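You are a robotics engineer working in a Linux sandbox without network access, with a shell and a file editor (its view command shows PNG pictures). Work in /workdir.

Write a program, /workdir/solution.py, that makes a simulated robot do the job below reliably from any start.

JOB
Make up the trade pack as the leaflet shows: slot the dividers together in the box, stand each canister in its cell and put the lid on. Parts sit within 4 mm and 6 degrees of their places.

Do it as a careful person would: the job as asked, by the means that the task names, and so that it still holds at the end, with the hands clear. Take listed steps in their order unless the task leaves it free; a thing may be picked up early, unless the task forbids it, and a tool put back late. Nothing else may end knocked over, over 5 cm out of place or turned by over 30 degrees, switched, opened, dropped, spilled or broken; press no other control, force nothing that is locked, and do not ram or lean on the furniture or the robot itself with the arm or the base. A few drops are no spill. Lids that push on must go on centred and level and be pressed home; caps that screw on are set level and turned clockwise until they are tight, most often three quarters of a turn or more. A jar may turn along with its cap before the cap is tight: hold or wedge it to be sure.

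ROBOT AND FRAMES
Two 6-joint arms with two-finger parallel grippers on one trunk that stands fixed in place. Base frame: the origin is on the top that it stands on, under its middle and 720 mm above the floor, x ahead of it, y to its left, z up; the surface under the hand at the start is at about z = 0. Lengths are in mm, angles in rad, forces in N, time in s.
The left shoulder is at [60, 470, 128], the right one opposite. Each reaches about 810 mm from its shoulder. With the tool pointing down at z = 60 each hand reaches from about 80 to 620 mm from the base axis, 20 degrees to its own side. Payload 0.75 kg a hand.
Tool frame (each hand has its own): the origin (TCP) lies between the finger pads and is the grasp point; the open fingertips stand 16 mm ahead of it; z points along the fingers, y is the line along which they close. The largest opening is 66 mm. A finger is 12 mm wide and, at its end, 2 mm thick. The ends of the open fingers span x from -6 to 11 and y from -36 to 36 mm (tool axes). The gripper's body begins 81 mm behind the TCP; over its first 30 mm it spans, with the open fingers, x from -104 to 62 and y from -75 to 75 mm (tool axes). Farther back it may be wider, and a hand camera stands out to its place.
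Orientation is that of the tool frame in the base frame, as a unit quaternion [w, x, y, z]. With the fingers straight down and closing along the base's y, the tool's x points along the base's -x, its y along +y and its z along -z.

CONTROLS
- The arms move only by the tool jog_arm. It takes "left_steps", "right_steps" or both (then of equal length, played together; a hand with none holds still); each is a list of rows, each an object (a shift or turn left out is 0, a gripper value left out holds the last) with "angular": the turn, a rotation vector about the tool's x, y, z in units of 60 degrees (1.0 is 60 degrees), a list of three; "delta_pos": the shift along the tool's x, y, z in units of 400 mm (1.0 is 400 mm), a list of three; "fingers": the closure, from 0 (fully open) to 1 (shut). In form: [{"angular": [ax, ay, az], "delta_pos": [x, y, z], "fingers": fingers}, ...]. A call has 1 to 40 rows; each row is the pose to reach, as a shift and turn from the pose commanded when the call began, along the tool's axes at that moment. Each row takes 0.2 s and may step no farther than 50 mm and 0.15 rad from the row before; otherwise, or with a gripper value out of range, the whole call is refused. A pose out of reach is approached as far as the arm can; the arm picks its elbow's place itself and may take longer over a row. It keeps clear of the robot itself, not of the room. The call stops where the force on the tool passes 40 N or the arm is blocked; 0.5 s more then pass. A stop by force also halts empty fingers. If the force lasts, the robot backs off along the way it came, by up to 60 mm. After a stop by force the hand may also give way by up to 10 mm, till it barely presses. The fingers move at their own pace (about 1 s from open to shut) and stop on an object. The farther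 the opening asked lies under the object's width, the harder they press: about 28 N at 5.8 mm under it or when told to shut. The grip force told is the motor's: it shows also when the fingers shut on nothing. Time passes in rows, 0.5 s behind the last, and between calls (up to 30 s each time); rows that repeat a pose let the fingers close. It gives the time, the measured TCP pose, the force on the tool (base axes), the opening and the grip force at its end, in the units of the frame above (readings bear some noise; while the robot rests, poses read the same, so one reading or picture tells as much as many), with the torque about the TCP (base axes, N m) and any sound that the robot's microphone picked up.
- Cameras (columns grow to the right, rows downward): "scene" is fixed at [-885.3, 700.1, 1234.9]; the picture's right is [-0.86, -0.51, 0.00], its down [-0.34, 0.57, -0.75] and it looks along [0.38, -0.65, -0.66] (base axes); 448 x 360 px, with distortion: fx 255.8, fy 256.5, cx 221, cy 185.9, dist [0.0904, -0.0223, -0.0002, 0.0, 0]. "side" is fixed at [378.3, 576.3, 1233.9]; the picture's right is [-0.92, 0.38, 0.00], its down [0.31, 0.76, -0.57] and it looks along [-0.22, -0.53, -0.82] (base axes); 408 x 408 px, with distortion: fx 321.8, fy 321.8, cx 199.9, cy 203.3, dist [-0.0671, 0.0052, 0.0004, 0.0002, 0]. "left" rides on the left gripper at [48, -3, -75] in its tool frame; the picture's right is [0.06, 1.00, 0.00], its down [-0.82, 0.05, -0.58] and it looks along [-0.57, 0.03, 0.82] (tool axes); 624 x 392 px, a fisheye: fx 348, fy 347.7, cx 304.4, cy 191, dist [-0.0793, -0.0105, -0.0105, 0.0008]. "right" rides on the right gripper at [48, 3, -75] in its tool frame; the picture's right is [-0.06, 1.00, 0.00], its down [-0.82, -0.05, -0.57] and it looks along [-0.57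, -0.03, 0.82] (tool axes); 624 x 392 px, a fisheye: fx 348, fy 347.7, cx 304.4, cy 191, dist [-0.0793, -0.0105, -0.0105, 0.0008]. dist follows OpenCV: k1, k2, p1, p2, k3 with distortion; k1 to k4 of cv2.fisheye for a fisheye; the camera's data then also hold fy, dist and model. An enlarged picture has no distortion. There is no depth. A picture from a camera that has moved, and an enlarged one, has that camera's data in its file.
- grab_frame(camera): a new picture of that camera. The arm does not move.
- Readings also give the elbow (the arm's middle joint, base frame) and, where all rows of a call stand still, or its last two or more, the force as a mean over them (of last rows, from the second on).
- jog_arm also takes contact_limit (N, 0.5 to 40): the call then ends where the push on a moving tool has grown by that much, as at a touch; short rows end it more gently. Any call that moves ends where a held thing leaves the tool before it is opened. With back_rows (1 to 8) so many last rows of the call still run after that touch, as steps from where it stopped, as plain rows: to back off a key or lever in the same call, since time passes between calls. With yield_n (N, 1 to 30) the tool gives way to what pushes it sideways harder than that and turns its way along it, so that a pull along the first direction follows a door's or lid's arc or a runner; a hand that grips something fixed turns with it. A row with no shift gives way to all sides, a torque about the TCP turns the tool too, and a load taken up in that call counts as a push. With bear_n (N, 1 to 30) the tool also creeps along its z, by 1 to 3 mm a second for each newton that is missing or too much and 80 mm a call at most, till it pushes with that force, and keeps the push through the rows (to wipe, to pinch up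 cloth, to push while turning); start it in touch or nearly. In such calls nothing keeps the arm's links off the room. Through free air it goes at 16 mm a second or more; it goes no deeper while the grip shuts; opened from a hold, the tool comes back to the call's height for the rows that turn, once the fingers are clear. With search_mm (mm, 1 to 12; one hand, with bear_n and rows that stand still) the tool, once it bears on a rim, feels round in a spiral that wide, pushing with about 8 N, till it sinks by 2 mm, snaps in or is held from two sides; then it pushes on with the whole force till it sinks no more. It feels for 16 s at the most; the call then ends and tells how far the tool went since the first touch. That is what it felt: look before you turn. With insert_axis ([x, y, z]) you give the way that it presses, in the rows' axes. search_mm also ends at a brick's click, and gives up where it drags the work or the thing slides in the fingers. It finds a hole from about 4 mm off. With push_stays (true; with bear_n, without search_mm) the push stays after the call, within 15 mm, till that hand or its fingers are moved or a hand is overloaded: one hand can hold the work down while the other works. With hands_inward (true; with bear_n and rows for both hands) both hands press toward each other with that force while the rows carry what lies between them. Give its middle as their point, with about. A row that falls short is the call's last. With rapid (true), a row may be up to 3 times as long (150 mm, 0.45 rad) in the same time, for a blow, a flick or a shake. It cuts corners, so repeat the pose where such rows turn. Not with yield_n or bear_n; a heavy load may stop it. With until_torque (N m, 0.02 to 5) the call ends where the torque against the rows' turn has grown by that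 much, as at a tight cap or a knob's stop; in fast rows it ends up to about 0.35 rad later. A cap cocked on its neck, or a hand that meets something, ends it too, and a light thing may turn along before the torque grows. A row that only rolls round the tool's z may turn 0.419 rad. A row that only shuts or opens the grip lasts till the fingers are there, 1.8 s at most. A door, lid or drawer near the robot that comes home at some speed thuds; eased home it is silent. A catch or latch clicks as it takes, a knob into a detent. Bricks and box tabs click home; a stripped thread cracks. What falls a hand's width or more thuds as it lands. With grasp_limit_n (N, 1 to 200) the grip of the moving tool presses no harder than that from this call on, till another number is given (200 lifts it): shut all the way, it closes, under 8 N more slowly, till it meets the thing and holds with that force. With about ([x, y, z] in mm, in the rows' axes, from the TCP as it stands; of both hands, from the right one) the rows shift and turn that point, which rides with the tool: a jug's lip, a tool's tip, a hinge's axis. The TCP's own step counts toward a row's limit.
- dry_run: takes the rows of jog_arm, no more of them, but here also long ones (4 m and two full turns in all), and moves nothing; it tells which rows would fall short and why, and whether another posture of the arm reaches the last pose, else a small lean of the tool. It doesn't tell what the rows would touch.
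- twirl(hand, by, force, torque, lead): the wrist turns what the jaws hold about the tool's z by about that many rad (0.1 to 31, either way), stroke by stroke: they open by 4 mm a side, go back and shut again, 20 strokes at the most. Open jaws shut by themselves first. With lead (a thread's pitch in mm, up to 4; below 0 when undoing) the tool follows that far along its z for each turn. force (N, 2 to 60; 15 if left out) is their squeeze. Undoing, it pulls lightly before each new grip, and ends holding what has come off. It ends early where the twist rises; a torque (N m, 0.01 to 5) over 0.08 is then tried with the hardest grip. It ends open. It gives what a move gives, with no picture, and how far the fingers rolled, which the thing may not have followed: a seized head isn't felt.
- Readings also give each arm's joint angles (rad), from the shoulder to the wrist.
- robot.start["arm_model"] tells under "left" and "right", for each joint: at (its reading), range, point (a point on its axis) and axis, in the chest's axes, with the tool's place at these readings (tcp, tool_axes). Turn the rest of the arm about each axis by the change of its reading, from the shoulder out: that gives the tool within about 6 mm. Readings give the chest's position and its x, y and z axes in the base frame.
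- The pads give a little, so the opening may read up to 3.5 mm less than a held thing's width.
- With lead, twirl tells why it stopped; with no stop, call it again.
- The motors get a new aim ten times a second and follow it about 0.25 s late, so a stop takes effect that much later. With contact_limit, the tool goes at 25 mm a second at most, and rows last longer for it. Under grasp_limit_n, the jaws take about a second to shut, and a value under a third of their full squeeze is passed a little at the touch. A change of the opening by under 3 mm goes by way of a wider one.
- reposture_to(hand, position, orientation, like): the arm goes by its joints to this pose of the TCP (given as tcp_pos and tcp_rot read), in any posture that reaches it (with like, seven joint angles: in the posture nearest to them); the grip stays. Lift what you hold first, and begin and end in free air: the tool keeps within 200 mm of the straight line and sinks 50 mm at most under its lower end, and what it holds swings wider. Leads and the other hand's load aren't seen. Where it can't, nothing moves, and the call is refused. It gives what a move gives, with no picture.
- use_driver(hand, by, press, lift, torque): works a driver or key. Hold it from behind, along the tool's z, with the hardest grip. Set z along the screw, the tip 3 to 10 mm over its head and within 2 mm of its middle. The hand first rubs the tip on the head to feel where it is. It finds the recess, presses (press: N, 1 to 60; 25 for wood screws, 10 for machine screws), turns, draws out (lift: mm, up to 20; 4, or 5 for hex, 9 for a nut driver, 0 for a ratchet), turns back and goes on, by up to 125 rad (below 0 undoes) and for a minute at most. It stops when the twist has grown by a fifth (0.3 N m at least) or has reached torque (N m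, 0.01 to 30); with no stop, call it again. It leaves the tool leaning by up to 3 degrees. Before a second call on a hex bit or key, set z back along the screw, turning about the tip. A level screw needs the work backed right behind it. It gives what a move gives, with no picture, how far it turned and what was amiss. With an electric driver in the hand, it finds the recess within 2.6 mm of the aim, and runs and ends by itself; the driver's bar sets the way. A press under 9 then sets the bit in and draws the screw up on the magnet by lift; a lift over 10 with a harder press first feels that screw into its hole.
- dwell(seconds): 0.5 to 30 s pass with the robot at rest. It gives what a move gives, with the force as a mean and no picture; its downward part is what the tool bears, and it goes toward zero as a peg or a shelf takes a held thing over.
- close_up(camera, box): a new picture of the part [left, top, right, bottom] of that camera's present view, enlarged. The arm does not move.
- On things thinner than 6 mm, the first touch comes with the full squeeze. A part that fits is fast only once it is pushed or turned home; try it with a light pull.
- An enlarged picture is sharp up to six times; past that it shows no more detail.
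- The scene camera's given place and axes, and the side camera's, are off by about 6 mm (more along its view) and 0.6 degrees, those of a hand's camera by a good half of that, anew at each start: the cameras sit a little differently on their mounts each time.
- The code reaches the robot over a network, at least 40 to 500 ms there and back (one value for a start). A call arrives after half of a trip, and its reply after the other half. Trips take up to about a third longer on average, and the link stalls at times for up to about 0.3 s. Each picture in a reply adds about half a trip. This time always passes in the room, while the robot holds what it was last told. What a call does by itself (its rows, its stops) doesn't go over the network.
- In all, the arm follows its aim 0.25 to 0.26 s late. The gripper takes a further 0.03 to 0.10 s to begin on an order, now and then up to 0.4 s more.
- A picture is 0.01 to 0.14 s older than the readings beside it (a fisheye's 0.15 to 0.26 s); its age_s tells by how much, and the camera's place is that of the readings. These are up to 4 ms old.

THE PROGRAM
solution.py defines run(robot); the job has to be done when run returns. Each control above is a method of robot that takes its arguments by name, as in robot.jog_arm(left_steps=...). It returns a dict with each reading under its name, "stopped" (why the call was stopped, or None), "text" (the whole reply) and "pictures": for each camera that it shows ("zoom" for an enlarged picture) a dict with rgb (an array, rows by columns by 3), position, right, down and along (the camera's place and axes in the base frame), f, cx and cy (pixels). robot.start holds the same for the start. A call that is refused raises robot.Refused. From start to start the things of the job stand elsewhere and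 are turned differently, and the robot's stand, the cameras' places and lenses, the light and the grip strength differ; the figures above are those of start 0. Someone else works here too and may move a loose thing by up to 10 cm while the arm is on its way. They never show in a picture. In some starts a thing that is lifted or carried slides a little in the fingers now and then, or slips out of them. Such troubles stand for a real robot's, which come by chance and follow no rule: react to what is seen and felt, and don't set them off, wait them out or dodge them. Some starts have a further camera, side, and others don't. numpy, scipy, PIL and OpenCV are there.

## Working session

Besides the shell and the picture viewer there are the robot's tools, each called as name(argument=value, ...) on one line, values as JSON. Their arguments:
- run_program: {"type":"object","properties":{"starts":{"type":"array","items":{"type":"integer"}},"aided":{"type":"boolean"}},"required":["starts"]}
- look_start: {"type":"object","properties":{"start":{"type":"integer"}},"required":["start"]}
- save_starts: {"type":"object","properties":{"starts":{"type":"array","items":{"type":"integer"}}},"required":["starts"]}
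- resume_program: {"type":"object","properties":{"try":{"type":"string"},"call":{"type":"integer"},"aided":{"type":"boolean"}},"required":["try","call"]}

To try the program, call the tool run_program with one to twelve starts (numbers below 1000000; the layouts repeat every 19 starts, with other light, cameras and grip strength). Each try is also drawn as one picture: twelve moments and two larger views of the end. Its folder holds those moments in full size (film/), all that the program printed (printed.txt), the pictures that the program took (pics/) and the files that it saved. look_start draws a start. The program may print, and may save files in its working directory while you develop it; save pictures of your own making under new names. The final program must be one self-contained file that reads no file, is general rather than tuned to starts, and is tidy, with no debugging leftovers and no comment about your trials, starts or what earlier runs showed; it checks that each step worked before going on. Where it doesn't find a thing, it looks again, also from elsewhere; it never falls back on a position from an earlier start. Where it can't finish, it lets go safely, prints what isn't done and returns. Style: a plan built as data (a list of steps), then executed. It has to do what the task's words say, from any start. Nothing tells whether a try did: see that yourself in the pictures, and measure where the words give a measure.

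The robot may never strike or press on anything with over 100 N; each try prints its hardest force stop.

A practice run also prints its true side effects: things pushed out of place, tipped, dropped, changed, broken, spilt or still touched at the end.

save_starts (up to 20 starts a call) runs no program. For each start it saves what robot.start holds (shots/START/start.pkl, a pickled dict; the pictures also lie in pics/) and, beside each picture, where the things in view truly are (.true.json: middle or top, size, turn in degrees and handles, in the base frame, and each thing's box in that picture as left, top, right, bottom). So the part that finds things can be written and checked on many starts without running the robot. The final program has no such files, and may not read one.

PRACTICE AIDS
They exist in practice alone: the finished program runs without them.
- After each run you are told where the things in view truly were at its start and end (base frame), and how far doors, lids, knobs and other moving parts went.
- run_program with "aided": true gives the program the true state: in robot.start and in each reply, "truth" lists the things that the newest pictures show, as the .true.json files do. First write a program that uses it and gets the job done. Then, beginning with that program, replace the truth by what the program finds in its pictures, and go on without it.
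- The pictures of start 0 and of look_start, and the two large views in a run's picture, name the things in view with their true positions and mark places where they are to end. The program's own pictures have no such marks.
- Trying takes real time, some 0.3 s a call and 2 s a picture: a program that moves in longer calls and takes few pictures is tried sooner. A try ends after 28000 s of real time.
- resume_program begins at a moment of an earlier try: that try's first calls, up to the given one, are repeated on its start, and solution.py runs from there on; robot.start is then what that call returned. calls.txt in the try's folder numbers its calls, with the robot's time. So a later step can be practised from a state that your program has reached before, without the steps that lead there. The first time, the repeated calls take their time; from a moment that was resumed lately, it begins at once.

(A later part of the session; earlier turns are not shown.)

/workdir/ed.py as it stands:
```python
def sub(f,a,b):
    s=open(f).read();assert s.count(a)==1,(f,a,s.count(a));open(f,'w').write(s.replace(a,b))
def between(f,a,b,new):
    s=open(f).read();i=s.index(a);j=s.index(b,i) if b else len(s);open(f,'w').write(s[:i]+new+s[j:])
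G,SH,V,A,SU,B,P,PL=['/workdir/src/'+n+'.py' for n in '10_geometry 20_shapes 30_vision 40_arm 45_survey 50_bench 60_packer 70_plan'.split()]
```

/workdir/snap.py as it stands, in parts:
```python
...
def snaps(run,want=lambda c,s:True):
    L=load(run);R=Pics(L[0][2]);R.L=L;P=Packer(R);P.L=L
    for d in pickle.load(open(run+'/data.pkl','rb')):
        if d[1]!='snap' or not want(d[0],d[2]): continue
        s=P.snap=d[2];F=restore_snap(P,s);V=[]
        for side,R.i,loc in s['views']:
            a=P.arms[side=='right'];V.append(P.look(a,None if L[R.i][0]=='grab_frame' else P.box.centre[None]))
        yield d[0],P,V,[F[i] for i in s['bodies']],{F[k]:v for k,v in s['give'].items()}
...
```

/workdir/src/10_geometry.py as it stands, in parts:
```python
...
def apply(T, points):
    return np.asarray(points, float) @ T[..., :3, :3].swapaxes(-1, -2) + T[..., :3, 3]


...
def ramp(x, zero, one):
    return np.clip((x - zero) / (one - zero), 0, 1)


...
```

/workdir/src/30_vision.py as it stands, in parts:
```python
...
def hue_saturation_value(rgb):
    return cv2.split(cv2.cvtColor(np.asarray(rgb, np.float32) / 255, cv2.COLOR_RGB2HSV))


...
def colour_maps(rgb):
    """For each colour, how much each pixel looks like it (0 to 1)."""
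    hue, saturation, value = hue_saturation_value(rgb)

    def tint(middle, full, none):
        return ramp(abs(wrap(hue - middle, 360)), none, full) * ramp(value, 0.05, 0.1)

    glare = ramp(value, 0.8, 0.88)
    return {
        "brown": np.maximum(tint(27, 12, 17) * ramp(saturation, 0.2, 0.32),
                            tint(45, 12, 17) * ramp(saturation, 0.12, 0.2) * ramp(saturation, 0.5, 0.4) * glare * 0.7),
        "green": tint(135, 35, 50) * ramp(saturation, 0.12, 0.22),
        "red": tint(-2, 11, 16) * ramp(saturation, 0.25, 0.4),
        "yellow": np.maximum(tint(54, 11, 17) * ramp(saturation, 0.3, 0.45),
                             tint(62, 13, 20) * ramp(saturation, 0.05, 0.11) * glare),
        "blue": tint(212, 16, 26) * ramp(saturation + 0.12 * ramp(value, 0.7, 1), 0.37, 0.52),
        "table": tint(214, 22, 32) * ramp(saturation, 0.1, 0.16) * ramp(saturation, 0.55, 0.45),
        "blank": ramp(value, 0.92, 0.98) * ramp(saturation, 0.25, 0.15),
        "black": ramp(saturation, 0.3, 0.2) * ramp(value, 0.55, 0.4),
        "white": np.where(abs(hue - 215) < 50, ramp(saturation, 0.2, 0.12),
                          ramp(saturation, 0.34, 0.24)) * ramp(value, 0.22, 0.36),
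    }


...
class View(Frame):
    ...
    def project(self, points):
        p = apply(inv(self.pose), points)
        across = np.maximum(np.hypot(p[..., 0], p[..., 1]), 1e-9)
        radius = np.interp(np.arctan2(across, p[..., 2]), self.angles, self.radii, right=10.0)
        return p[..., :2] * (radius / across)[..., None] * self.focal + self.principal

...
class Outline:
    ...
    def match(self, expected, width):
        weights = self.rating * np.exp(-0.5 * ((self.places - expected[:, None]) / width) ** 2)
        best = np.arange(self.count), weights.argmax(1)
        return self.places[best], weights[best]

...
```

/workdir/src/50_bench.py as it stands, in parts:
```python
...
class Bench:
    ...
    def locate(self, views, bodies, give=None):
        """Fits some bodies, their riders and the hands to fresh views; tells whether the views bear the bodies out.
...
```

run_program(starts=[200,201,202,203,204,205,206,207,208,209,210,211])

```text
start 200: the program ran to its end; ended at 715 s after 325 calls; force stops 0; side effects: none; picture: runs/014_start200/film.png
truly, at the start (base frame, mm): trade box middle [292.0, -18.0, 29.0], turned 27.0 degrees; long divider middle [265.0, 178.0, 40.0], turned -102.0 degrees; short divider middle [221.0, 187.0, 40.0], turned -102.0 degrees; short divider middle [176.0, 196.0, 40.0], turned -102.0 degrees; red canister middle [225.0, -294.0, 47.0], turned 152.0 degrees; red canister middle [130.0, -275.0, 47.0], turned 108.0 degrees; yellow canister middle [152.0, -123.0, 47.0], turned -129.0 degrees; yellow canister middle [168.0, 47.0, 47.0], turned 104.0 degrees; blue canister middle [177.0, -392.0, 47.0], turned -140.0 degrees; blue canister middle [292.0, -179.0, 47.0], turned -30.0 degrees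; trade box lid middle [434.0, -325.0, 42.0], turned -123.0 degrees; divider rack middle [221.0, 187.0, 12.0], turned -102.0 degrees; leaflet middle [494.0, 60.0, 133.0], turned -90.0 degrees
truly, at the end (base frame, mm): trade box middle [295.0, -18.0, 29.0], turned 28.0 degrees; long divider middle [295.0, -18.0, 38.0], turned -151.0 degrees; short divider middle [315.0, -8.0, 38.0], turned -62.0 degrees; short divider middle [275.0, -29.0, 38.0], turned -62.0 degrees; red canister middle [325.0, 23.0, 51.0], turned 179.0 degrees; red canister middle [266.0, -59.0, 51.0], turned 105.0 degrees; yellow canister middle [306.0, -36.0, 51.0], turned 139.0 degrees; yellow canister middle [285.0, 2.0, 51.0], turned 69.0 degrees; blue canister middle [346.0, -15.0, 51.0], turned 172.0 degrees; blue canister middle [244.0, -20.0, 51.0], turned -2.0 degrees; trade box lid middle [296.0, -18.0, 85.0], turned -152.0 degrees; divider rack middle [220.0, 187.0, 12.0], turned -102.0 degrees
The trade pack is made up.
real 1069 s cpu 138 s

start 201: the program ran to its end; ended at 627 s after 329 calls; force stops 0; side effects: none; picture: runs/014_start201/film.png
truly, at the start (base frame, mm): trade box middle [288.0, 110.0, 29.0], turned 171.0 degrees; long divider middle [372.0, 325.0, 40.0], turned -87.0 degrees; short divider middle [327.0, 322.0, 40.0], turned -87.0 degrees; short divider middle [283.0, 320.0, 40.0], turned -87.0 degrees; red canister middle [151.0, -175.0, 47.0], turned -13.0 degrees; red canister middle [133.0, -25.0, 47.0], turned -85.0 degrees; yellow canister middle [226.0, -125.0, 47.0], turned 65.0 degrees; yellow canister middle [245.0, -208.0, 47.0], turned -151.0 degrees; blue canister middle [164.0, 192.0, 47.0], turned 3.0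 degrees; blue canister middle [131.0, -331.0, 47.0], turned 110.0 degrees; trade box lid middle [511.0, -182.0, 42.0], turned -171.0 degrees; divider rack middle [327.0, 322.0, 12.0], turned -87.0 degrees; leaflet middle [529.0, 161.0, 133.0], turned -95.0 degrees
truly, at the end (base frame, mm): trade box middle [256.0, 0.0, 29.0], turned 171.0 degrees; long divider middle [256.0, 0.0, 38.0], turned -9.0 degrees; short divider middle [234.0, 4.0, 38.0], turned -99.0 degrees; short divider middle [278.0, -4.0, 38.0], turned -99.0 degrees; red canister middle [209.0, -15.0, 51.0], turned 39.0 degrees; red canister middle [303.0, 15.0, 51.0], turned -93.0 degrees; yellow canister middle [260.0, 22.0, 51.0], turned 40.0 degrees; yellow canister middle [253.0, -22.0, 51.0], turned -164.0 degrees; blue canister middle [217.0, 30.0, 51.0], turned 25.0 degrees; blue canister middle [297.0, -29.0, 51.0], turned 88.0 degrees; trade box lid middle [255.0, 0.0, 85.0], turned -9.0 degrees; divider rack middle [329.0, 322.0, 12.0], turned -87.0 degrees; leaflet middle [529.0, 161.0, 133.0], turned -95.0 degrees
The trade pack is made up.
real 922 s cpu 109 s

start 202: the program ran to its end; ended at 611 s after 312 calls; force stops 0; side effects: none; picture: runs/014_start202/film.png
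truly, at the start (base frame, mm): trade box middle [264.0, 18.0, 29.0], turned 164.0 degrees; long divider middle [407.0, 213.0, 40.0], turned -94.0 degrees; short divider middle [362.0, 217.0, 40.0], turned -94.0 degrees; short divider middle [317.0, 220.0, 40.0], turned -94.0 degrees; red canister middle [336.0, -135.0, 47.0], turned 29.0 degrees; red canister middle [281.0, -322.0, 47.0], turned 110.0 degrees; yellow canister middle [406.0, -167.0, 47.0], turned 22.0 degrees; yellow canister middle [418.0, -65.0, 47.0], turned 172.0 degrees; blue canister middle [108.0, -148.0, 47.0], turned 6.0 degrees; blue canister middle [393.0, -318.0, 47.0], turned 34.0 degrees; trade box lid middle [549.0, -273.0, 42.0], turned 43.0 degrees; divider rack middle [362.0, 217.0, 12.0], turned -94.0 degrees; leaflet middle [644.0, 60.0, 133.0], turned -90.0 degrees
truly, at the end (base frame, mm): trade box middle [267.0, 17.0, 29.0], turned 164.0 degrees; long divider middle [267.0, 17.0, 38.0], turned -16.0 degrees; short divider middle [245.0, 23.0, 38.0], turned -106.0 degrees; short divider middle [289.0, 10.0, 38.0], turned -106.0 degrees; red canister middle [315.0, 26.0, 51.0], turned 15.0 degrees; red canister middle [217.0, 8.0, 51.0], turned -158.0 degrees; yellow canister middle [260.0, -4.0, 51.0], turned 22.0 degrees; yellow canister middle [271.0, 39.0, 51.0], turned 158.0 degrees; blue canister middle [231.0, 52.0, 51.0], turned -40.0 degrees; trade box lid middle [266.0, 16.0, 85.0], turned -16.0 degrees; divider rack middle [361.0, 217.0, 12.0], turned -95.0 degrees
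The trade pack is made up.
real 911 s cpu 117 s

start 203: the program ran to its end; ended at 782 s after 352 calls; force stops 0; side effects: none; picture: runs/014_start203/film.png
truly, at the start (base frame, mm): trade box middle [379.0, 114.0, 29.0], turned 12.0 degrees; long divider middle [240.0, 200.0, 40.0], turned -102.0 degrees; short divider middle [196.0, 210.0, 40.0], turned -102.0 degrees; short divider middle [152.0, 219.0, 40.0], turned -102.0 degrees; red canister middle [321.0, -304.0, 47.0], turned -29.0 degrees; red canister middle [78.0, -266.0, 47.0], turned -176.0 degrees; yellow canister middle [103.0, -98.0, 47.0], turned -165.0 degrees; yellow canister middle [147.0, 35.0, 47.0], turned 178.0 degrees; blue canister middle [370.0, -13.0, 47.0], turned 88.0 degrees; blue canister middle [254.0, 54.0, 47.0], turned 38.0 degrees; trade box lid middle [335.0, -161.0, 42.0], turned -101.0 degrees; divider rack middle [196.0, 210.0, 12.0], turned -102.0 degrees; leaflet middle [581.0, 155.0, 133.0], turned -91.0 degrees
truly, at the end (base frame, mm): trade box middle [253.0, 0.0, 29.0], turned -8.0 degrees; long divider middle [253.0, 0.0, 38.0], turned -8.0 degrees; short divider middle [276.0, -3.0, 38.0], turned -98.0 degrees; short divider middle [231.0, 3.0, 38.0], turned -98.0 degrees; red canister middle [301.0, 17.0, 51.0], turned -21.0 degrees; red canister middle [205.0, -16.0, 51.0], turned -140.0 degrees; yellow canister middle [250.0, -22.0, 51.0], turned -172.0 degrees; yellow canister middle [256.0, 22.0, 51.0], turned -163.0 degrees; blue canister middle [295.0, -27.0, 51.0], turned 94.0 degrees; blue canister middle [213.0, 29.0, 51.0], turned 13.0 degrees; trade box lid middle [253.0, 0.0, 85.0], turned 172.0 degrees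; divider rack middle [198.0, 209.0, 12.0], turned -102.0 degrees
The trade pack is made up.
real 1100 s cpu 134 s

start 204: the program ran to its end; ended at 712 s after 352 calls; force stops 0; side effects: none; picture: runs/014_start204/film.png
truly, at the start (base frame, mm): trade box middle [216.0, -124.0, 29.0], turned -86.0 degrees; long divider middle [397.0, 132.0, 40.0], turned -75.0 degrees; short divider middle [354.0, 121.0, 40.0], turned -75.0 degrees; short divider middle [310.0, 110.0, 40.0], turned -75.0 degrees; red canister middle [253.0, -390.0, 47.0], turned -86.0 degrees; red canister middle [522.0, -487.0, 47.0], turned 61.0 degrees; yellow canister middle [392.0, -49.0, 47.0], turned 112.0 degrees; yellow canister middle [269.0, -242.0, 47.0], turned -129.0 degrees; blue canister middle [224.0, 13.0, 47.0], turned 58.0 degrees; blue canister middle [400.0, -244.0, 47.0], turned -154.0 degrees; trade box lid middle [612.0, -305.0, 42.0], turned 107.0 degrees; divider rack middle [354.0, 121.0, 12.0], turned -75.0 degrees; leaflet middle [593.0, 91.0, 133.0], turned -78.0 degrees
truly, at the end (base frame, mm): trade box middle [168.0, -57.0, 29.0], turned -46.0 degrees; long divider middle [168.0, -56.0, 38.0], turned -46.0 degrees; short divider middle [184.0, -73.0, 38.0], turned -136.0 degrees; short divider middle [153.0, -41.0, 38.0], turned -136.0 degrees; red canister middle [121.0, -40.0, 51.0], turned -13.0 degrees; red canister middle [216.0, -74.0, 51.0], turned 59.0 degrees; yellow canister middle [185.0, -41.0, 51.0], turned 155.0 degrees; yellow canister middle [154.0, -71.0, 51.0], turned -83.0 degrees; blue canister middle [184.0, -104.0, 51.0], turned 77.0 degrees; blue canister middle [155.0, -9.0, 51.0], turned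 -95.0 degrees; trade box lid middle [168.0, -58.0, 85.0], turned -46.0 degrees; divider rack middle [354.0, 121.0, 12.0], turned -76.0 degrees
Setback (box within reach of both hands): it is not where it was.
The trade pack is made up.
real 1100 s cpu 148 s

start 205: the program ran to its end; ended at 612 s after 339 calls; force stops 0; side effects: none; picture: runs/014_start205/film.png
truly, at the start (base frame, mm): trade box middle [213.0, 73.0, 29.0], turned 21.0 degrees; long divider middle [257.0, 326.0, 40.0], turned -62.0 degrees; short divider middle [217.0, 305.0, 40.0], turned -62.0 degrees; short divider middle [177.0, 283.0, 40.0], turned -62.0 degrees; red canister middle [75.0, -190.0, 47.0], turned -62.0 degrees; red canister middle [337.0, 12.0, 47.0], turned -141.0 degrees; yellow canister middle [411.0, -109.0, 47.0], turned -117.0 degrees; yellow canister middle [251.0, -48.0, 47.0], turned 82.0 degrees; blue canister middle [406.0, 83.0, 47.0], turned -38.0 degrees; blue canister middle [325.0, -111.0, 47.0], turned 106.0 degrees; trade box lid middle [547.0, -188.0, 42.0], turned 165.0 degrees; divider rack middle [217.0, 305.0, 12.0], turned -62.0 degrees; leaflet middle [568.0, 185.0, 133.0], turned -96.0 degrees
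truly, at the end (base frame, mm): trade box middle [166.0, 20.0, 29.0], turned -158.0 degrees; long divider middle [166.0, 20.0, 38.0], turned -158.0 degrees; short divider middle [187.0, 28.0, 38.0], turned -68.0 degrees; short divider middle [146.0, 12.0, 38.0], turned -68.0 degrees; red canister middle [199.0, 58.0, 51.0], turned -84.0 degrees; red canister middle [135.0, -18.0, 51.0], turned 166.0 degrees; yellow canister middle [158.0, 41.0, 51.0], turned -96.0 degrees; yellow canister middle [175.0, -1.0, 51.0], turned 87.0 degrees; blue canister middle [116.0, 24.0, 51.0], turned -107.0 degrees; blue canister middle [217.0, 16.0, 51.0], turned 112.0 degrees; trade box lid middle [167.0, 20.0, 85.0], turned 21.0 degrees; divider rack middle [217.0, 305.0, 12.0], turned -61.0 degrees; leaflet middle [568.0, 185.0, 133.0], turned -96.0 degrees
The trade pack is made up.
real 893 s cpu 106 s

start 206: the program ran to its end; ended at 630 s after 326 calls; force stops 0; side effects: none; picture: runs/014_start206/film.png
truly, at the start (base frame, mm): trade box middle [316.0, 31.0, 29.0], turned 31.0 degrees; long divider middle [471.0, 271.0, 40.0], turned -92.0 degrees; short divider middle [426.0, 272.0, 40.0], turned -92.0 degrees; short divider middle [381.0, 274.0, 40.0], turned -92.0 degrees; red canister middle [479.0, 69.0, 47.0], turned -94.0 degrees; red canister middle [319.0, -238.0, 47.0], turned -156.0 degrees; yellow canister middle [311.0, -170.0, 47.0], turned -65.0 degrees; yellow canister middle [245.0, -248.0, 47.0], turned -75.0 degrees; blue canister middle [231.0, -93.0, 47.0], turned 68.0 degrees; blue canister middle [328.0, -389.0, 47.0], turned -89.0 degrees; trade box lid middle [495.0, -316.0, 42.0], turned 66.0 degrees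; divider rack middle [426.0, 272.0, 12.0], turned -92.0 degrees; leaflet middle [650.0, 95.0, 133.0], turned -90.0 degrees
truly, at the end (base frame, mm): trade box middle [212.0, 2.0, 29.0], turned -149.0 degrees; long divider middle [212.0, 1.0, 38.0], turned -149.0 degrees; short divider middle [193.0, -11.0, 38.0], turned -59.0 degrees; short divider middle [231.0, 13.0, 38.0], turned -59.0 degrees; red canister middle [186.0, -41.0, 51.0], turned -153.0 degrees; red canister middle [239.0, 45.0, 51.0], turned -125.0 degrees; yellow canister middle [201.0, 21.0, 51.0], turned -48.0 degrees; yellow canister middle [224.0, -18.0, 51.0], turned -50.0 degrees; blue canister middle [162.0, -3.0, 51.0], turned 39.0 degrees; blue canister middle [263.0, 6.0, 51.0], turned -28.0 degrees; trade box lid middle [212.0, 2.0, 85.0], turned 31.0 degrees; divider rack middle [427.0, 272.0, 12.0], turned -92.0 degrees
The trade pack is made up.
real 916 s cpu 113 s

start 207: the program ran to its end; ended at 629 s after 331 calls; force stops 0; side effects: none; picture: runs/014_start207/film.png
truly, at the start (base frame, mm): trade box middle [178.0, 106.0, 29.0], turned 140.0 degrees; long divider middle [417.0, 250.0, 40.0], turned -90.0 degrees; short divider middle [372.0, 250.0, 40.0], turned -90.0 degrees; short divider middle [327.0, 250.0, 40.0], turned -90.0 degrees; red canister middle [304.0, -231.0, 47.0], turned 99.0 degrees; red canister middle [351.0, -33.0, 47.0], turned -176.0 degrees; yellow canister middle [139.0, -18.0, 47.0], turned 3.0 degrees; yellow canister middle [57.0, -238.0, 47.0], turned -141.0 degrees; blue canister middle [381.0, 32.0, 47.0], turned -88.0 degrees; blue canister middle [253.0, -307.0, 47.0], turned 175.0 degrees;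 trade box lid middle [429.0, -181.0, 42.0], turned 11.0 degrees; divider rack middle [372.0, 250.0, 12.0], turned -90.0 degrees; leaflet middle [568.0, 198.0, 133.0], turned -93.0 degrees
truly, at the end (base frame, mm): trade box middle [229.0, 2.0, 29.0], turned 120.0 degrees; long divider middle [229.0, 2.0, 38.0], turned -60.0 degrees; short divider middle [218.0, 22.0, 38.0], turned -150.0 degrees; short divider middle [241.0, -17.0, 38.0], turned -150.0 degrees; red canister middle [186.0, 30.0, 51.0], turned 132.0 degrees; red canister middle [272.0, -24.0, 51.0], turned -160.0 degrees; yellow canister middle [248.0, 13.0, 51.0], turned 18.0 degrees; yellow canister middle [210.0, -9.0, 51.0], turned -155.0 degrees; blue canister middle [226.0, 52.0, 51.0], turned -132.0 degrees; blue canister middle [233.0, -47.0, 51.0], turned -156.0 degrees; trade box lid middle [229.0, 3.0, 85.0], turned 120.0 degrees; divider rack middle [374.0, 250.0, 12.0], turned -91.0 degrees; leaflet middle [568.0, 198.0, 133.0], turned -93.0 degrees
The trade pack is made up.
real 950 s cpu 120 s

start 208: the program ran to its end; ended at 642 s after 339 calls; force stops 0; side effects: none; picture: runs/014_start208/film.png
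truly, at the start (base frame, mm): trade box middle [278.0, -9.0, 29.0], turned 19.0 degrees; long divider middle [368.0, 234.0, 40.0], turned -116.0 degrees; short divider middle [328.0, 254.0, 40.0], turned -116.0 degrees; short divider middle [288.0, 274.0, 40.0], turned -116.0 degrees; red canister middle [421.0, -53.0, 47.0], turned 42.0 degrees; red canister middle [467.0, -317.0, 47.0], turned -143.0 degrees; yellow canister middle [288.0, 106.0, 47.0], turned 18.0 degrees; yellow canister middle [406.0, 65.0, 47.0], turned 98.0 degrees; blue canister middle [123.0, -210.0, 47.0], turned 121.0 degrees; blue canister middle [339.0, -322.0, 47.0], turned -114.0 degrees; trade box lid middle [429.0, -186.0, 42.0], turned 103.0 degrees; divider rack middle [328.0, 254.0, 12.0], turned -116.0 degrees; leaflet middle [642.0, 107.0, 133.0], turned -90.0 degrees
truly, at the end (base frame, mm): trade box middle [280.0, -9.0, 29.0], turned 19.0 degrees; long divider middle [280.0, -9.0, 38.0], turned 19.0 degrees; short divider middle [259.0, -16.0, 38.0], turned -71.0 degrees; short divider middle [302.0, -2.0, 38.0], turned -71.0 degrees; red canister middle [245.0, -44.0, 51.0], turned 106.0 degrees; red canister middle [316.0, 28.0, 51.0], turned -94.0 degrees; yellow canister middle [288.0, -30.0, 51.0], turned 48.0 degrees; yellow canister middle [275.0, 12.0, 51.0], turned 118.0 degrees; blue canister middle [330.0, -15.0, 51.0], turned 108.0 degrees; blue canister middle [232.0, -3.0, 51.0], turned -82.0 degrees; trade box lid middle [280.0, -10.0, 85.0], turned 19.0 degrees; divider rack middle [330.0, 253.0, 12.0], turned -116.0 degrees
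The trade pack is made up.
real 945 s cpu 112 s

start 209: the program ran to its end; ended at 790 s after 382 calls; force stops 0; side effects: none; picture: runs/014_start209/film.png
truly, at the start (base frame, mm): trade box middle [158.0, 101.0, 29.0], turned 93.0 degrees; long divider middle [457.0, 257.0, 40.0], turned -108.0 degrees; short divider middle [414.0, 271.0, 40.0], turned -108.0 degrees; short divider middle [371.0, 284.0, 40.0], turned -108.0 degrees; red canister middle [327.0, -140.0, 47.0], turned 7.0 degrees; red canister middle [388.0, -221.0, 47.0], turned -35.0 degrees; yellow canister middle [450.0, -240.0, 47.0], turned 0.0 degrees; yellow canister middle [112.0, -269.0, 47.0], turned 16.0 degrees; blue canister middle [554.0, -165.0, 47.0], turned -80.0 degrees; blue canister middle [246.0, -233.0, 47.0], turned 27.0 degrees; trade box lid middle [394.0, 23.0, 42.0], turned -144.0 degrees; divider rack middle [414.0, 271.0, 12.0], turned -108.0 degrees; leaflet middle [614.0, 134.0, 133.0], turned -89.0 degrees
truly, at the end (base frame, mm): trade box middle [171.0, 14.0, 29.0], turned 93.0 degrees; long divider middle [171.0, 14.0, 38.0], turned -87.0 degrees; short divider middle [170.0, 36.0, 38.0], turned 3.0 degrees; short divider middle [172.0, -9.0, 38.0], turned 3.0 degrees; red canister middle [197.0, -30.0, 51.0], turned 8.0 degrees; red canister middle [147.0, 58.0, 51.0], turned 163.0 degrees; yellow canister middle [150.0, 13.0, 51.0], turned 110.0 degrees; yellow canister middle [194.0, 16.0, 51.0], turned -12.0 degrees; blue canister middle [153.0, -32.0, 51.0], turned -48.0 degrees; blue canister middle [191.0, 62.0, 51.0], turned 31.0 degrees; trade box lid middle [170.0, 14.0, 85.0], turned 93.0 degrees; divider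 rack middle [414.0, 271.0, 12.0], turned -108.0 degrees
Setback (first blue canister in its cell): it, or the box, does not show where it should.
Setback (first blue canister in its cell): it, or the box, does not show where it should.
The trade pack is made up.
real 1240 s cpu 187 s

start 210: the program ran to its end; ended at 730 s after 338 calls; force stops 0; side effects: none; picture: runs/014_start210/film.png
truly, at the start (base frame, mm): trade box middle [436.0, -72.0, 29.0], turned 91.0 degrees; long divider middle [405.0, 186.0, 40.0], turned -94.0 degrees; short divider middle [360.0, 189.0, 40.0], turned -94.0 degrees; short divider middle [315.0, 192.0, 40.0], turned -94.0 degrees; red canister middle [213.0, -49.0, 47.0], turned 105.0 degrees; red canister middle [331.0, -282.0, 47.0], turned 104.0 degrees; yellow canister middle [278.0, -101.0, 47.0], turned -122.0 degrees; yellow canister middle [326.0, 16.0, 47.0], turned 19.0 degrees; blue canister middle [444.0, -411.0, 47.0], turned -27.0 degrees; blue canister middle [180.0, -358.0, 47.0], turned -128.0 degrees; trade box lid middle [592.0, -210.0, 42.0], turned 103.0 degrees; divider rack middle [360.0, 189.0, 12.0], turned -94.0 degrees; leaflet middle [623.0, 153.0, 133.0], turned -87.0 degrees
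truly, at the end (base frame, mm): trade box middle [171.0, 38.0, 29.0], turned 52.0 degrees; long divider middle [171.0, 38.0, 38.0], turned -128.0 degrees; short divider middle [158.0, 20.0, 38.0], turned -38.0 degrees; short divider middle [185.0, 56.0, 38.0], turned -38.0 degrees; red canister middle [181.0, 87.0, 51.0], turned 98.0 degrees; red canister middle [162.0, -11.0, 51.0], turned 171.0 degrees; yellow canister middle [190.0, 24.0, 51.0], turned -85.0 degrees; yellow canister middle [154.0, 51.0, 51.0], turned -3.0 degrees; blue canister middle [218.0, 60.0, 51.0], turned 54.0 degrees; blue canister middle [127.0, 17.0, 51.0], turned -76.0 degrees; trade box lid middle [171.0, 39.0, 85.0], turned 52.0 degrees; divider rack middle [362.0, 189.0, 12.0], turned -94.0 degrees
The trade pack is made up.
real 1022 s cpu 121 s

start 211: the program ran to its end; ended at 662 s after 343 calls; force stops 0; side effects: none; picture: runs/014_start211/film.png
truly, at the start (base frame, mm): trade box middle [249.0, -75.0, 29.0], turned -79.0 degrees; long divider middle [346.0, 132.0, 40.0], turned -101.0 degrees; short divider middle [302.0, 140.0, 40.0], turned -101.0 degrees; short divider middle [258.0, 148.0, 40.0], turned -101.0 degrees; red canister middle [67.0, -208.0, 47.0], turned -83.0 degrees; red canister middle [40.0, -306.0, 47.0], turned -110.0 degrees; yellow canister middle [355.0, -234.0, 47.0], turned 120.0 degrees; yellow canister middle [-28.0, -347.0, 47.0], turned -124.0 degrees; blue canister middle [176.0, -246.0, 47.0], turned 144.0 degrees; blue canister middle [518.0, -277.0, 47.0], turned 156.0 degrees; trade box lid middle [268.0, -452.0, 42.0], turned 96.0 degrees; divider rack middle [302.0, 140.0, 12.0], turned -101.0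 degrees
truly, at the end (base frame, mm): trade box middle [181.0, -15.0, 29.0], turned -79.0 degrees; long divider middle [181.0, -15.0, 38.0], turned -79.0 degrees; short divider middle [186.0, -37.0, 38.0], turned 11.0 degrees; short divider middle [176.0, 7.0, 38.0], turned 11.0 degrees; red canister middle [149.0, 26.0, 51.0], turned -116.0 degrees; red canister middle [212.0, -55.0, 51.0], turned -145.0 degrees; yellow canister middle [160.0, -21.0, 51.0], turned 131.0 degrees; yellow canister middle [203.0, -11.0, 51.0], turned 158.0 degrees; blue canister middle [168.0, -63.0, 51.0], turned 140.0 degrees; blue canister middle [193.0, 34.0, 51.0], turned 107.0 degrees; trade box lid middle [181.0, -16.0, 85.0], turned -79.0 degrees; divider rack middle [301.0, 140.0, 12.0], turned -101.0 degrees
The trade pack is made up.
real 935 s cpu 109 s
```

```bash
cd /workdir; grep -n "blue" runs/014_start202/notes.txt | tail -3 | cut -c1-200; grep -A1 "blue" runs/014_start202/notes.txt | tail -1| cut -c1-200; echo; grep -B3 -A4 "TROUBLE" runs/014_start204/notes.txt | cut -c1-200; echo; grep -B8 -A6 "TROUBLE" runs/014_start209/notes.txt | cut -c1-210; grep -n "!!\|gone" runs/014_*/notes.txt | cut -c1-200
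```

```text
173:[280] locate box 0.84/0.80/234/0.59 [0.  0.6 0. ] blue canister 0.69/0.63/199/0.93 [ 0.1  0.2 -0.1] tools [0.1 0.3 0.1] [ 0.5 -0.2  0.5] 
175:[283] locate box 0.81/0.75/296/0.54 [0.2 0.1 0. ] blue canister 0.73/0.64/99/0.86 [-0.2  0.1 -0.2] tools [-0.1  0.4  0.1] [0.8 0.2 0.5] 
177:[287] locate box 0.82/0.76/287/0.56 [-0.3  0.2  0. ] blue canister 0.78/0.75/121/0.77 [ 0.   1.9 -0.6] tools [-0.1 -0.2  0.3] [-0.4  0.3 -0.2] 
[287]   miss [ 0.66  0.4  -0.58  1.06  0.05  0.04] F [ 2.8  4.  -3.2] w 44.6

[30] box to [170. -60.] 133.97 90.11 [112.12   0.  ] 0
[30] == pick box right [ 217.98 -126.54   29.  ] lean 0.0 93.97 133.97
[32] locate box 0.13/0.09/97/-0.67 [-1.7 12.1 -0. ] tools [-0.2 -1.2 -1. ] 
[33] TROUBLE it is not where it was
[37] find box [ 291.96 -123.79   29.32] 0.8 0.76 80 1.0
[37] box to [170. -60.] 133.97 95.67 [132.45   0.  ] 0
[37] == pick box right [ 291.91 -123.79   29.  ] lean 0.0 93.97 133.97
[39] locate box 0.81/0.73/153/0.98 [ 0.8 -1.7 -0. ] tools [ 0.1  0.2 -1.3] 

[264]   miss [  0.49  -1.45 104.75  -0.12   0.21  -0.05] F [-0.2 -1.   1. ] w 37.1
[267] locate box 0.88/0.84/199/0.69 [ 0.1  0.  -0. ] blue canister 0.56/0.53/250/0.72 [ 0.1 -0.2 -0.1] tools [-0.6 -0.3 -0.6] [-0.7  0.5 -0.3] 
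[267]   miss [-0.48 -2.95 69.11 -1.32  1.04 -0.01] F [ 3.3 16.5  2.9] w 37.1
[270] locate box 0.87/0.83/202/0.67 [-0.2  0.4 -0. ] blue canister 0.62/0.58/252/0.74 [ 0.2 -0.1 -0.1] tools [-0.3 -0.2 -0.2] [-0.2  0.2 -0.1] 
[270]   miss [-0.74  0.29 71.08 -0.07  0.44 -0.58] F [1.3 9.7 0.2] w 37.1
[273] locate box 0.87/0.83/240/0.69 [-0.6  0.   0. ] blue canister 0.57/0.48/224/0.65 [ 0.  -0.1 -0.2] tools [-0.1  0.   0.3] [ 0.1  0.4 -0. ] 
[273]   miss [ 0.16  0.25 47.88  0.03  0.01 -0.13] F [ 2.9 15.1  0.6] w 37.1
[276] locate box 0.85/0.80/275/0.68 [-0.6 -0.2  0. ] blue canister 0.48/0.39/101/0.37 [-0.3 -0.1  0.3] tools [-0.1  0.   0.2] [0.2 0.3 0.7] 
[277] TROUBLE it, or the box, does not show where it should
[281] find box [172.28  13.42  27.34] 0.81 0.76 179 0.62
[286] locate box 0.80/0.75/156/0.66 [-2.  -0.5 -0. ] blue canister 0.72/0.70/233/0.89 [-0.7  0.2  0.5] tools [-0.4  0.1 -2.4] [ 0.1 -0.7  0.5] 
[286]   miss [ -0.78  -1.57 112.32   0.06  -0.05   0.22] F [1.7 9.7 4.7] w 37.1
[289] locate box 0.83/0.81/180/0.69 [ 0.   0.4 -0. ] blue canister 0.62/0.58/256/0.74 [ 0.3  0.  -0.3] tools [-0.5 -0.5 -0.8] [-0.9  0.5 -0.4] 
[289]   miss [-0.08  0.12 70.34 -0.53  0.48 -0.3 ] F [ 2.6 16.5  2.8] w 36.8
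[292] locate box 0.82/0.80/211/0.68 [-0.4  0.1 -0. ] blue canister 0.56/0.51/215/0.65 [-0.1  0.1 -0.1] tools [-0.3  0.  -0.3] [ 0.1  0.2 -0.1] 
[292]   miss [-1.3   0.03 47.47  0.06  0.49 -0.26] F [ 2.6 14.4  0.9] w 36.8
[295] locate box 0.81/0.79/235/0.69 [-0.8 -0.1 -0. ] blue canister 0.46/0.38/90/0.37 [-0.8 -0.1 -0. ] tools [-0.2  0.1 -0.2] [0.4 0.2 0.6] 
[296] TROUBLE it, or the box, does not show where it should
[300] find box [172.71  13.28  26.96] 0.8 0.73 183 0.63
[305] locate box 0.79/0.76/205/0.68 [-2.3 -0.7 -0. ] blue canister 0.65/0.61/259/0.89 [-1.4 -0.3  0.5] tools [ 1.  -0.5 -3.3] [ 0.3 -1.1 -0.7] 
[305]   miss [ -3.31  -2.28 106.66  -0.48   0.97   0.  ] F [ 2.5 16.9  4.3] w 36.8
[308] locate box 0.75/0.75/210/0.66 [ 0.4 -0.1  0. ] blue canister 0.64/0.60/262/0.90 [ 0.1  0.  -0. ] tools [ 0.1 -0.2  0.6] [-0.2  0.1  0.5] 
[308]   miss [ -0.71  -0.65 108.69  -0.3    0.27  -0.05] F [1.6 6.2 0.9] w 36.8
[311] locate box 0.80/0.76/249/0.67 [-0.1 -0.2 -0. ] blue canister 0.62/0.58/290/0.76 [ 0.  -0.3 -0. ] tools [-0.1  0.  -0.3] [ 0.1 -0.1  0.1] 
runs/014_start202/notes.txt:33:[57] gone yellow canister [ 409.71 -164.71   47.  ] 0.07
runs/014_start204/notes.txt:141:[233] gone lid [ 614.73 -308.89   42.  ] -0.1
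runs/014_start207/notes.txt:62:[106] gone lid [ 436.34 -176.65   42.  ] -0.08
runs/014_start209/notes.txt:18:[32] gone yellow canister [ 451.12 -238.38   47.  ] -0.22
```

```bash
cd /workdir && export OMP_NUM_THREADS=1 OPENBLAS_NUM_THREADS=1; head -2 runs/014_start209/notes.txt; cat > t18.py <<'EOF'
from snap import *
dev.note=lambda *a:None
I=[]
for c,P,V,bodies,give in snaps('runs/014_start209',lambda c,s:c==276):
    for v in V:
        px=v.project(apply(bodies[1].pose,(0,0,94)));x,y=px.astype(int);y=min(max(y,130),v.size[1]-130);x=min(max(x,130),v.size[0]-130)
        g=v.rgb*(1+(v.arm.gains-1)*ramp(v.rgb.max(2,keepdims=True),240,180));h,s,val=hue_saturation_value(g)
        for p in [(0,0,94),(-10,0,94),(10,0,94)]:
            a,b=v.project(apply(bodies[1].pose,p)).astype(int);print(v.arm.side,v.rgb[b,a],h[b,a],s[b,a],val[b,a])
        tb=v.colours['table']>.5;print('table',np.median(v.rgb[tb],0),np.median(s[tb]),np.median(val[tb]))
        I+=[v.rgb[y-130:y+130,x-130:x+130,::-1],np.repeat(v.colours['blue'][y-130:y+130,x-130:x+130,None]*255,3,2)]
cv2.imwrite('v/a.png',np.hstack(I).clip(0,255).astype(np.uint8))
EOF
python3 t18.py
```

```text
[2] mount [-2.94  3.01  1.24] 0.96 0.95 192 [1.   1.02 1.05]
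[4] mount [-1.46 -0.19  3.4 ] 0.94 0.91 192 [1.   1.01 1.03]
left [ 78.81 125.86 192.44] 215.49954 0.6049691 0.7823975
left [28.53 27.18 27.91] 271.31705 0.048271205 0.11452759
left [33.46 31.54 32.89] 273.74432 0.06295353 0.13494238
table [107.02 123.15 143.37] 0.26633447 0.5882858
right [100.57 161.8  244.27] 214.43361 0.588271 0.9579317
right [ 88.68 145.46 224.69] 215.14589 0.6087129 0.88876116
right [ 97.84 166.41 253.72] 213.60986 0.6143668 0.99499476
table [159.32 184.3  212.22] 0.26036084 0.84528804
```

View /workdir/v/a.png

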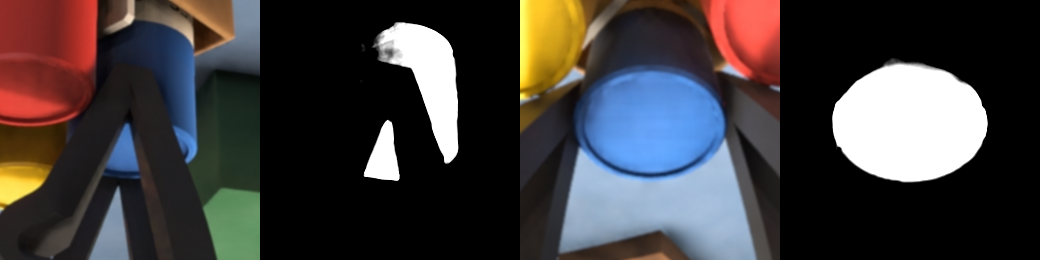

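```bash
cd /workdir && export OMP_NUM_THREADS=1 OPENBLAS_NUM_THREADS=1; cat > e4.py <<'EOF'
from ed import *
sub(V,'''        "blank": ramp(value, 0.92, 0.98) * ramp(saturation, 0.25, 0.15),
''','''        "blank": np.maximum(ramp(value, 0.92, 0.98) * ramp(saturation, 0.25, 0.15),
                            ramp(value, 0.36, 0.28) * ramp(saturation, 0.55, 0.4)),
''')
EOF
python3 e4.py; cat > t19.py <<'EOF'
# slides of the held part seen in the notes
import re,glob,sys
for f in sorted(glob.glob(f'runs/{sys.argv[1]}*/notes.txt')):
    o=[]
    for l in open(f):
        m=re.match(r'\[(\d+)\] locate box \S+ \[.*?\] (\w+ ?\w*) \S+ \[(.*?)\] tools',l)
        if m and abs(float(m[3].split()[2]))>3.5: o.append(f'{m[1]}:{m[2][:3]}{m[3].split()[2]}')
    if o: print(f[5:-10],*o)
EOF
python3 t19.py 01[234]; cat > t20.py <<'EOF'
from snap import *
for c,P,V,bodies,give in snaps('runs/014_start209',lambda c,s:c in(276,295)): P.locate(V,bodies,give)
EOF
python3 t20.py | cut -c1-200; cat sim.py; grep -A3 "gone" runs/014_start20[279]/notes.txt | grep "gone\|find" | cut -c1-140; grep -h "find" runs/014_start20[2479]/notes.txt | grep -v "^\[30\]" | cut -c1-120
```

```text
012_start1 116:sho-7.1
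012_start14 123:sho-3.9 164:yel-4.6 337:lid-6.9
012_start16 58:lon-6.3
012_start4 109:sho-7.
012_start7 158:yel-4.2 173:yel-7.4 179:yel-4.8 335:lid-5.5
012_start8 71:lon-6.9
012_start9 47:lon-7.9
013_start16 314:lid-3.7
013_start8 82:lon-4.5 331:blu-4.3
014_start201 256:blu-6.9
locate box 0.85/0.80/275/0.68 [-0.6 -0.1  0. ] blue canister 0.49/0.40/102/0.64 [-0.3 -0.1  0.3] tools [-0.1 -0.   0.4] [0.1 0.3 0.6] 
locate box 0.82/0.80/234/0.69 [-0.9 -0.   0. ] blue canister 0.44/0.36/89/0.64 [-0.9 -0.1 -0. ] tools [-0.5  0.4 -0.5] [0.3 0.  0.6] 
# offline: survey from a probe log, then check that every step has a handling
from dev import *
import dev
def bench_from(s,quiet=True):
    L=load(sorted(glob.glob(f'runs/*_start{s}'))[0]);arms,V=survey_views(L)
    P=Packer(Stub(L[0][2]));P.arms=list(arms.values())
    if quiet: dev.note=lambda *a:None
    t=time.time();P.make_sense_of(V);dev.note=print;return P,L,V,time.time()-t
if __name__=='__main__':
  for s in sys.argv[1:]:
    P,L,V,t=bench_from(s);TB=true_bodies(log_truth(L));out=[]
    for b in P.things:
        c=min([t for t in TB if t.name==b.name],key=lambda t:norm(t.centre-b.centre));d=(b.centre-c.centre)[:2];out.append(f'{b.name[:3]} {d[0]:.0f},{d[1]:.0f}')
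    print(s,round(t),[b.name for b in P.missing],'|'.join(out))
runs/014_start202/notes.txt:[57] gone yellow canister [ 409.71 -164.71   47.  ] 0.07
runs/014_start202/notes.txt-[57] find yellow canister [ 429. -167.   47.] 0.0 0.0 0 0.66
runs/014_start202/notes.txt-[57] find yellow canister [ 409.5  -164.72   47.08] 0.93 0.93 7 0.07
runs/014_start207/notes.txt:[106] gone lid [ 436.34 -176.65   42.  ] -0.08
runs/014_start207/notes.txt-[106] find lid [545.38   5.16  42.02] 0.14 0.12 10 0.82
runs/014_start207/notes.txt-[106] find lid [ 436.58 -180.04   42.32] 1.0 1.0 10 0.49
runs/014_start209/notes.txt:[32] gone yellow canister [ 451.12 -238.38   47.  ] -0.22
runs/014_start209/notes.txt-[32] find yellow canister [ 453.12 -240.47   47.53] 0.47 0.43 9 -0.19
[57] find yellow canister [ 429. -167.   47.] 0.0 0.0 0 0.66
[57] find yellow canister [ 409.5  -164.72   47.08] 0.93 0.93 7 0.07
[86] find yellow canister [ 409.55 -165.02   46.88] 0.88 0.85 42 0.79
[37] find box [ 291.96 -123.79   29.32] 0.8 0.76 80 1.0
[233] find lid [ 613.16 -310.27   41.82] 1.0 1.0 35 0.92
[106] find lid [545.38   5.16  42.02] 0.14 0.12 10 0.82
[106] find lid [ 436.58 -180.04   42.32] 1.0 1.0 10 0.49
[135] find lid [ 433.77 -177.83   41.52] 0.97 0.95 90 0.78
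[32] find yellow canister [ 453.12 -240.47   47.53] 0.47 0.43 9 -0.19
[47] find yellow canister [ 452.14 -236.88   46.77] 0.78 0.73 56 0.58
[281] find box [172.28  13.42  27.34] 0.81 0.76 179 0.62
[300] find box [172.71  13.28  26.96] 0.8 0.73 183 0.63
```

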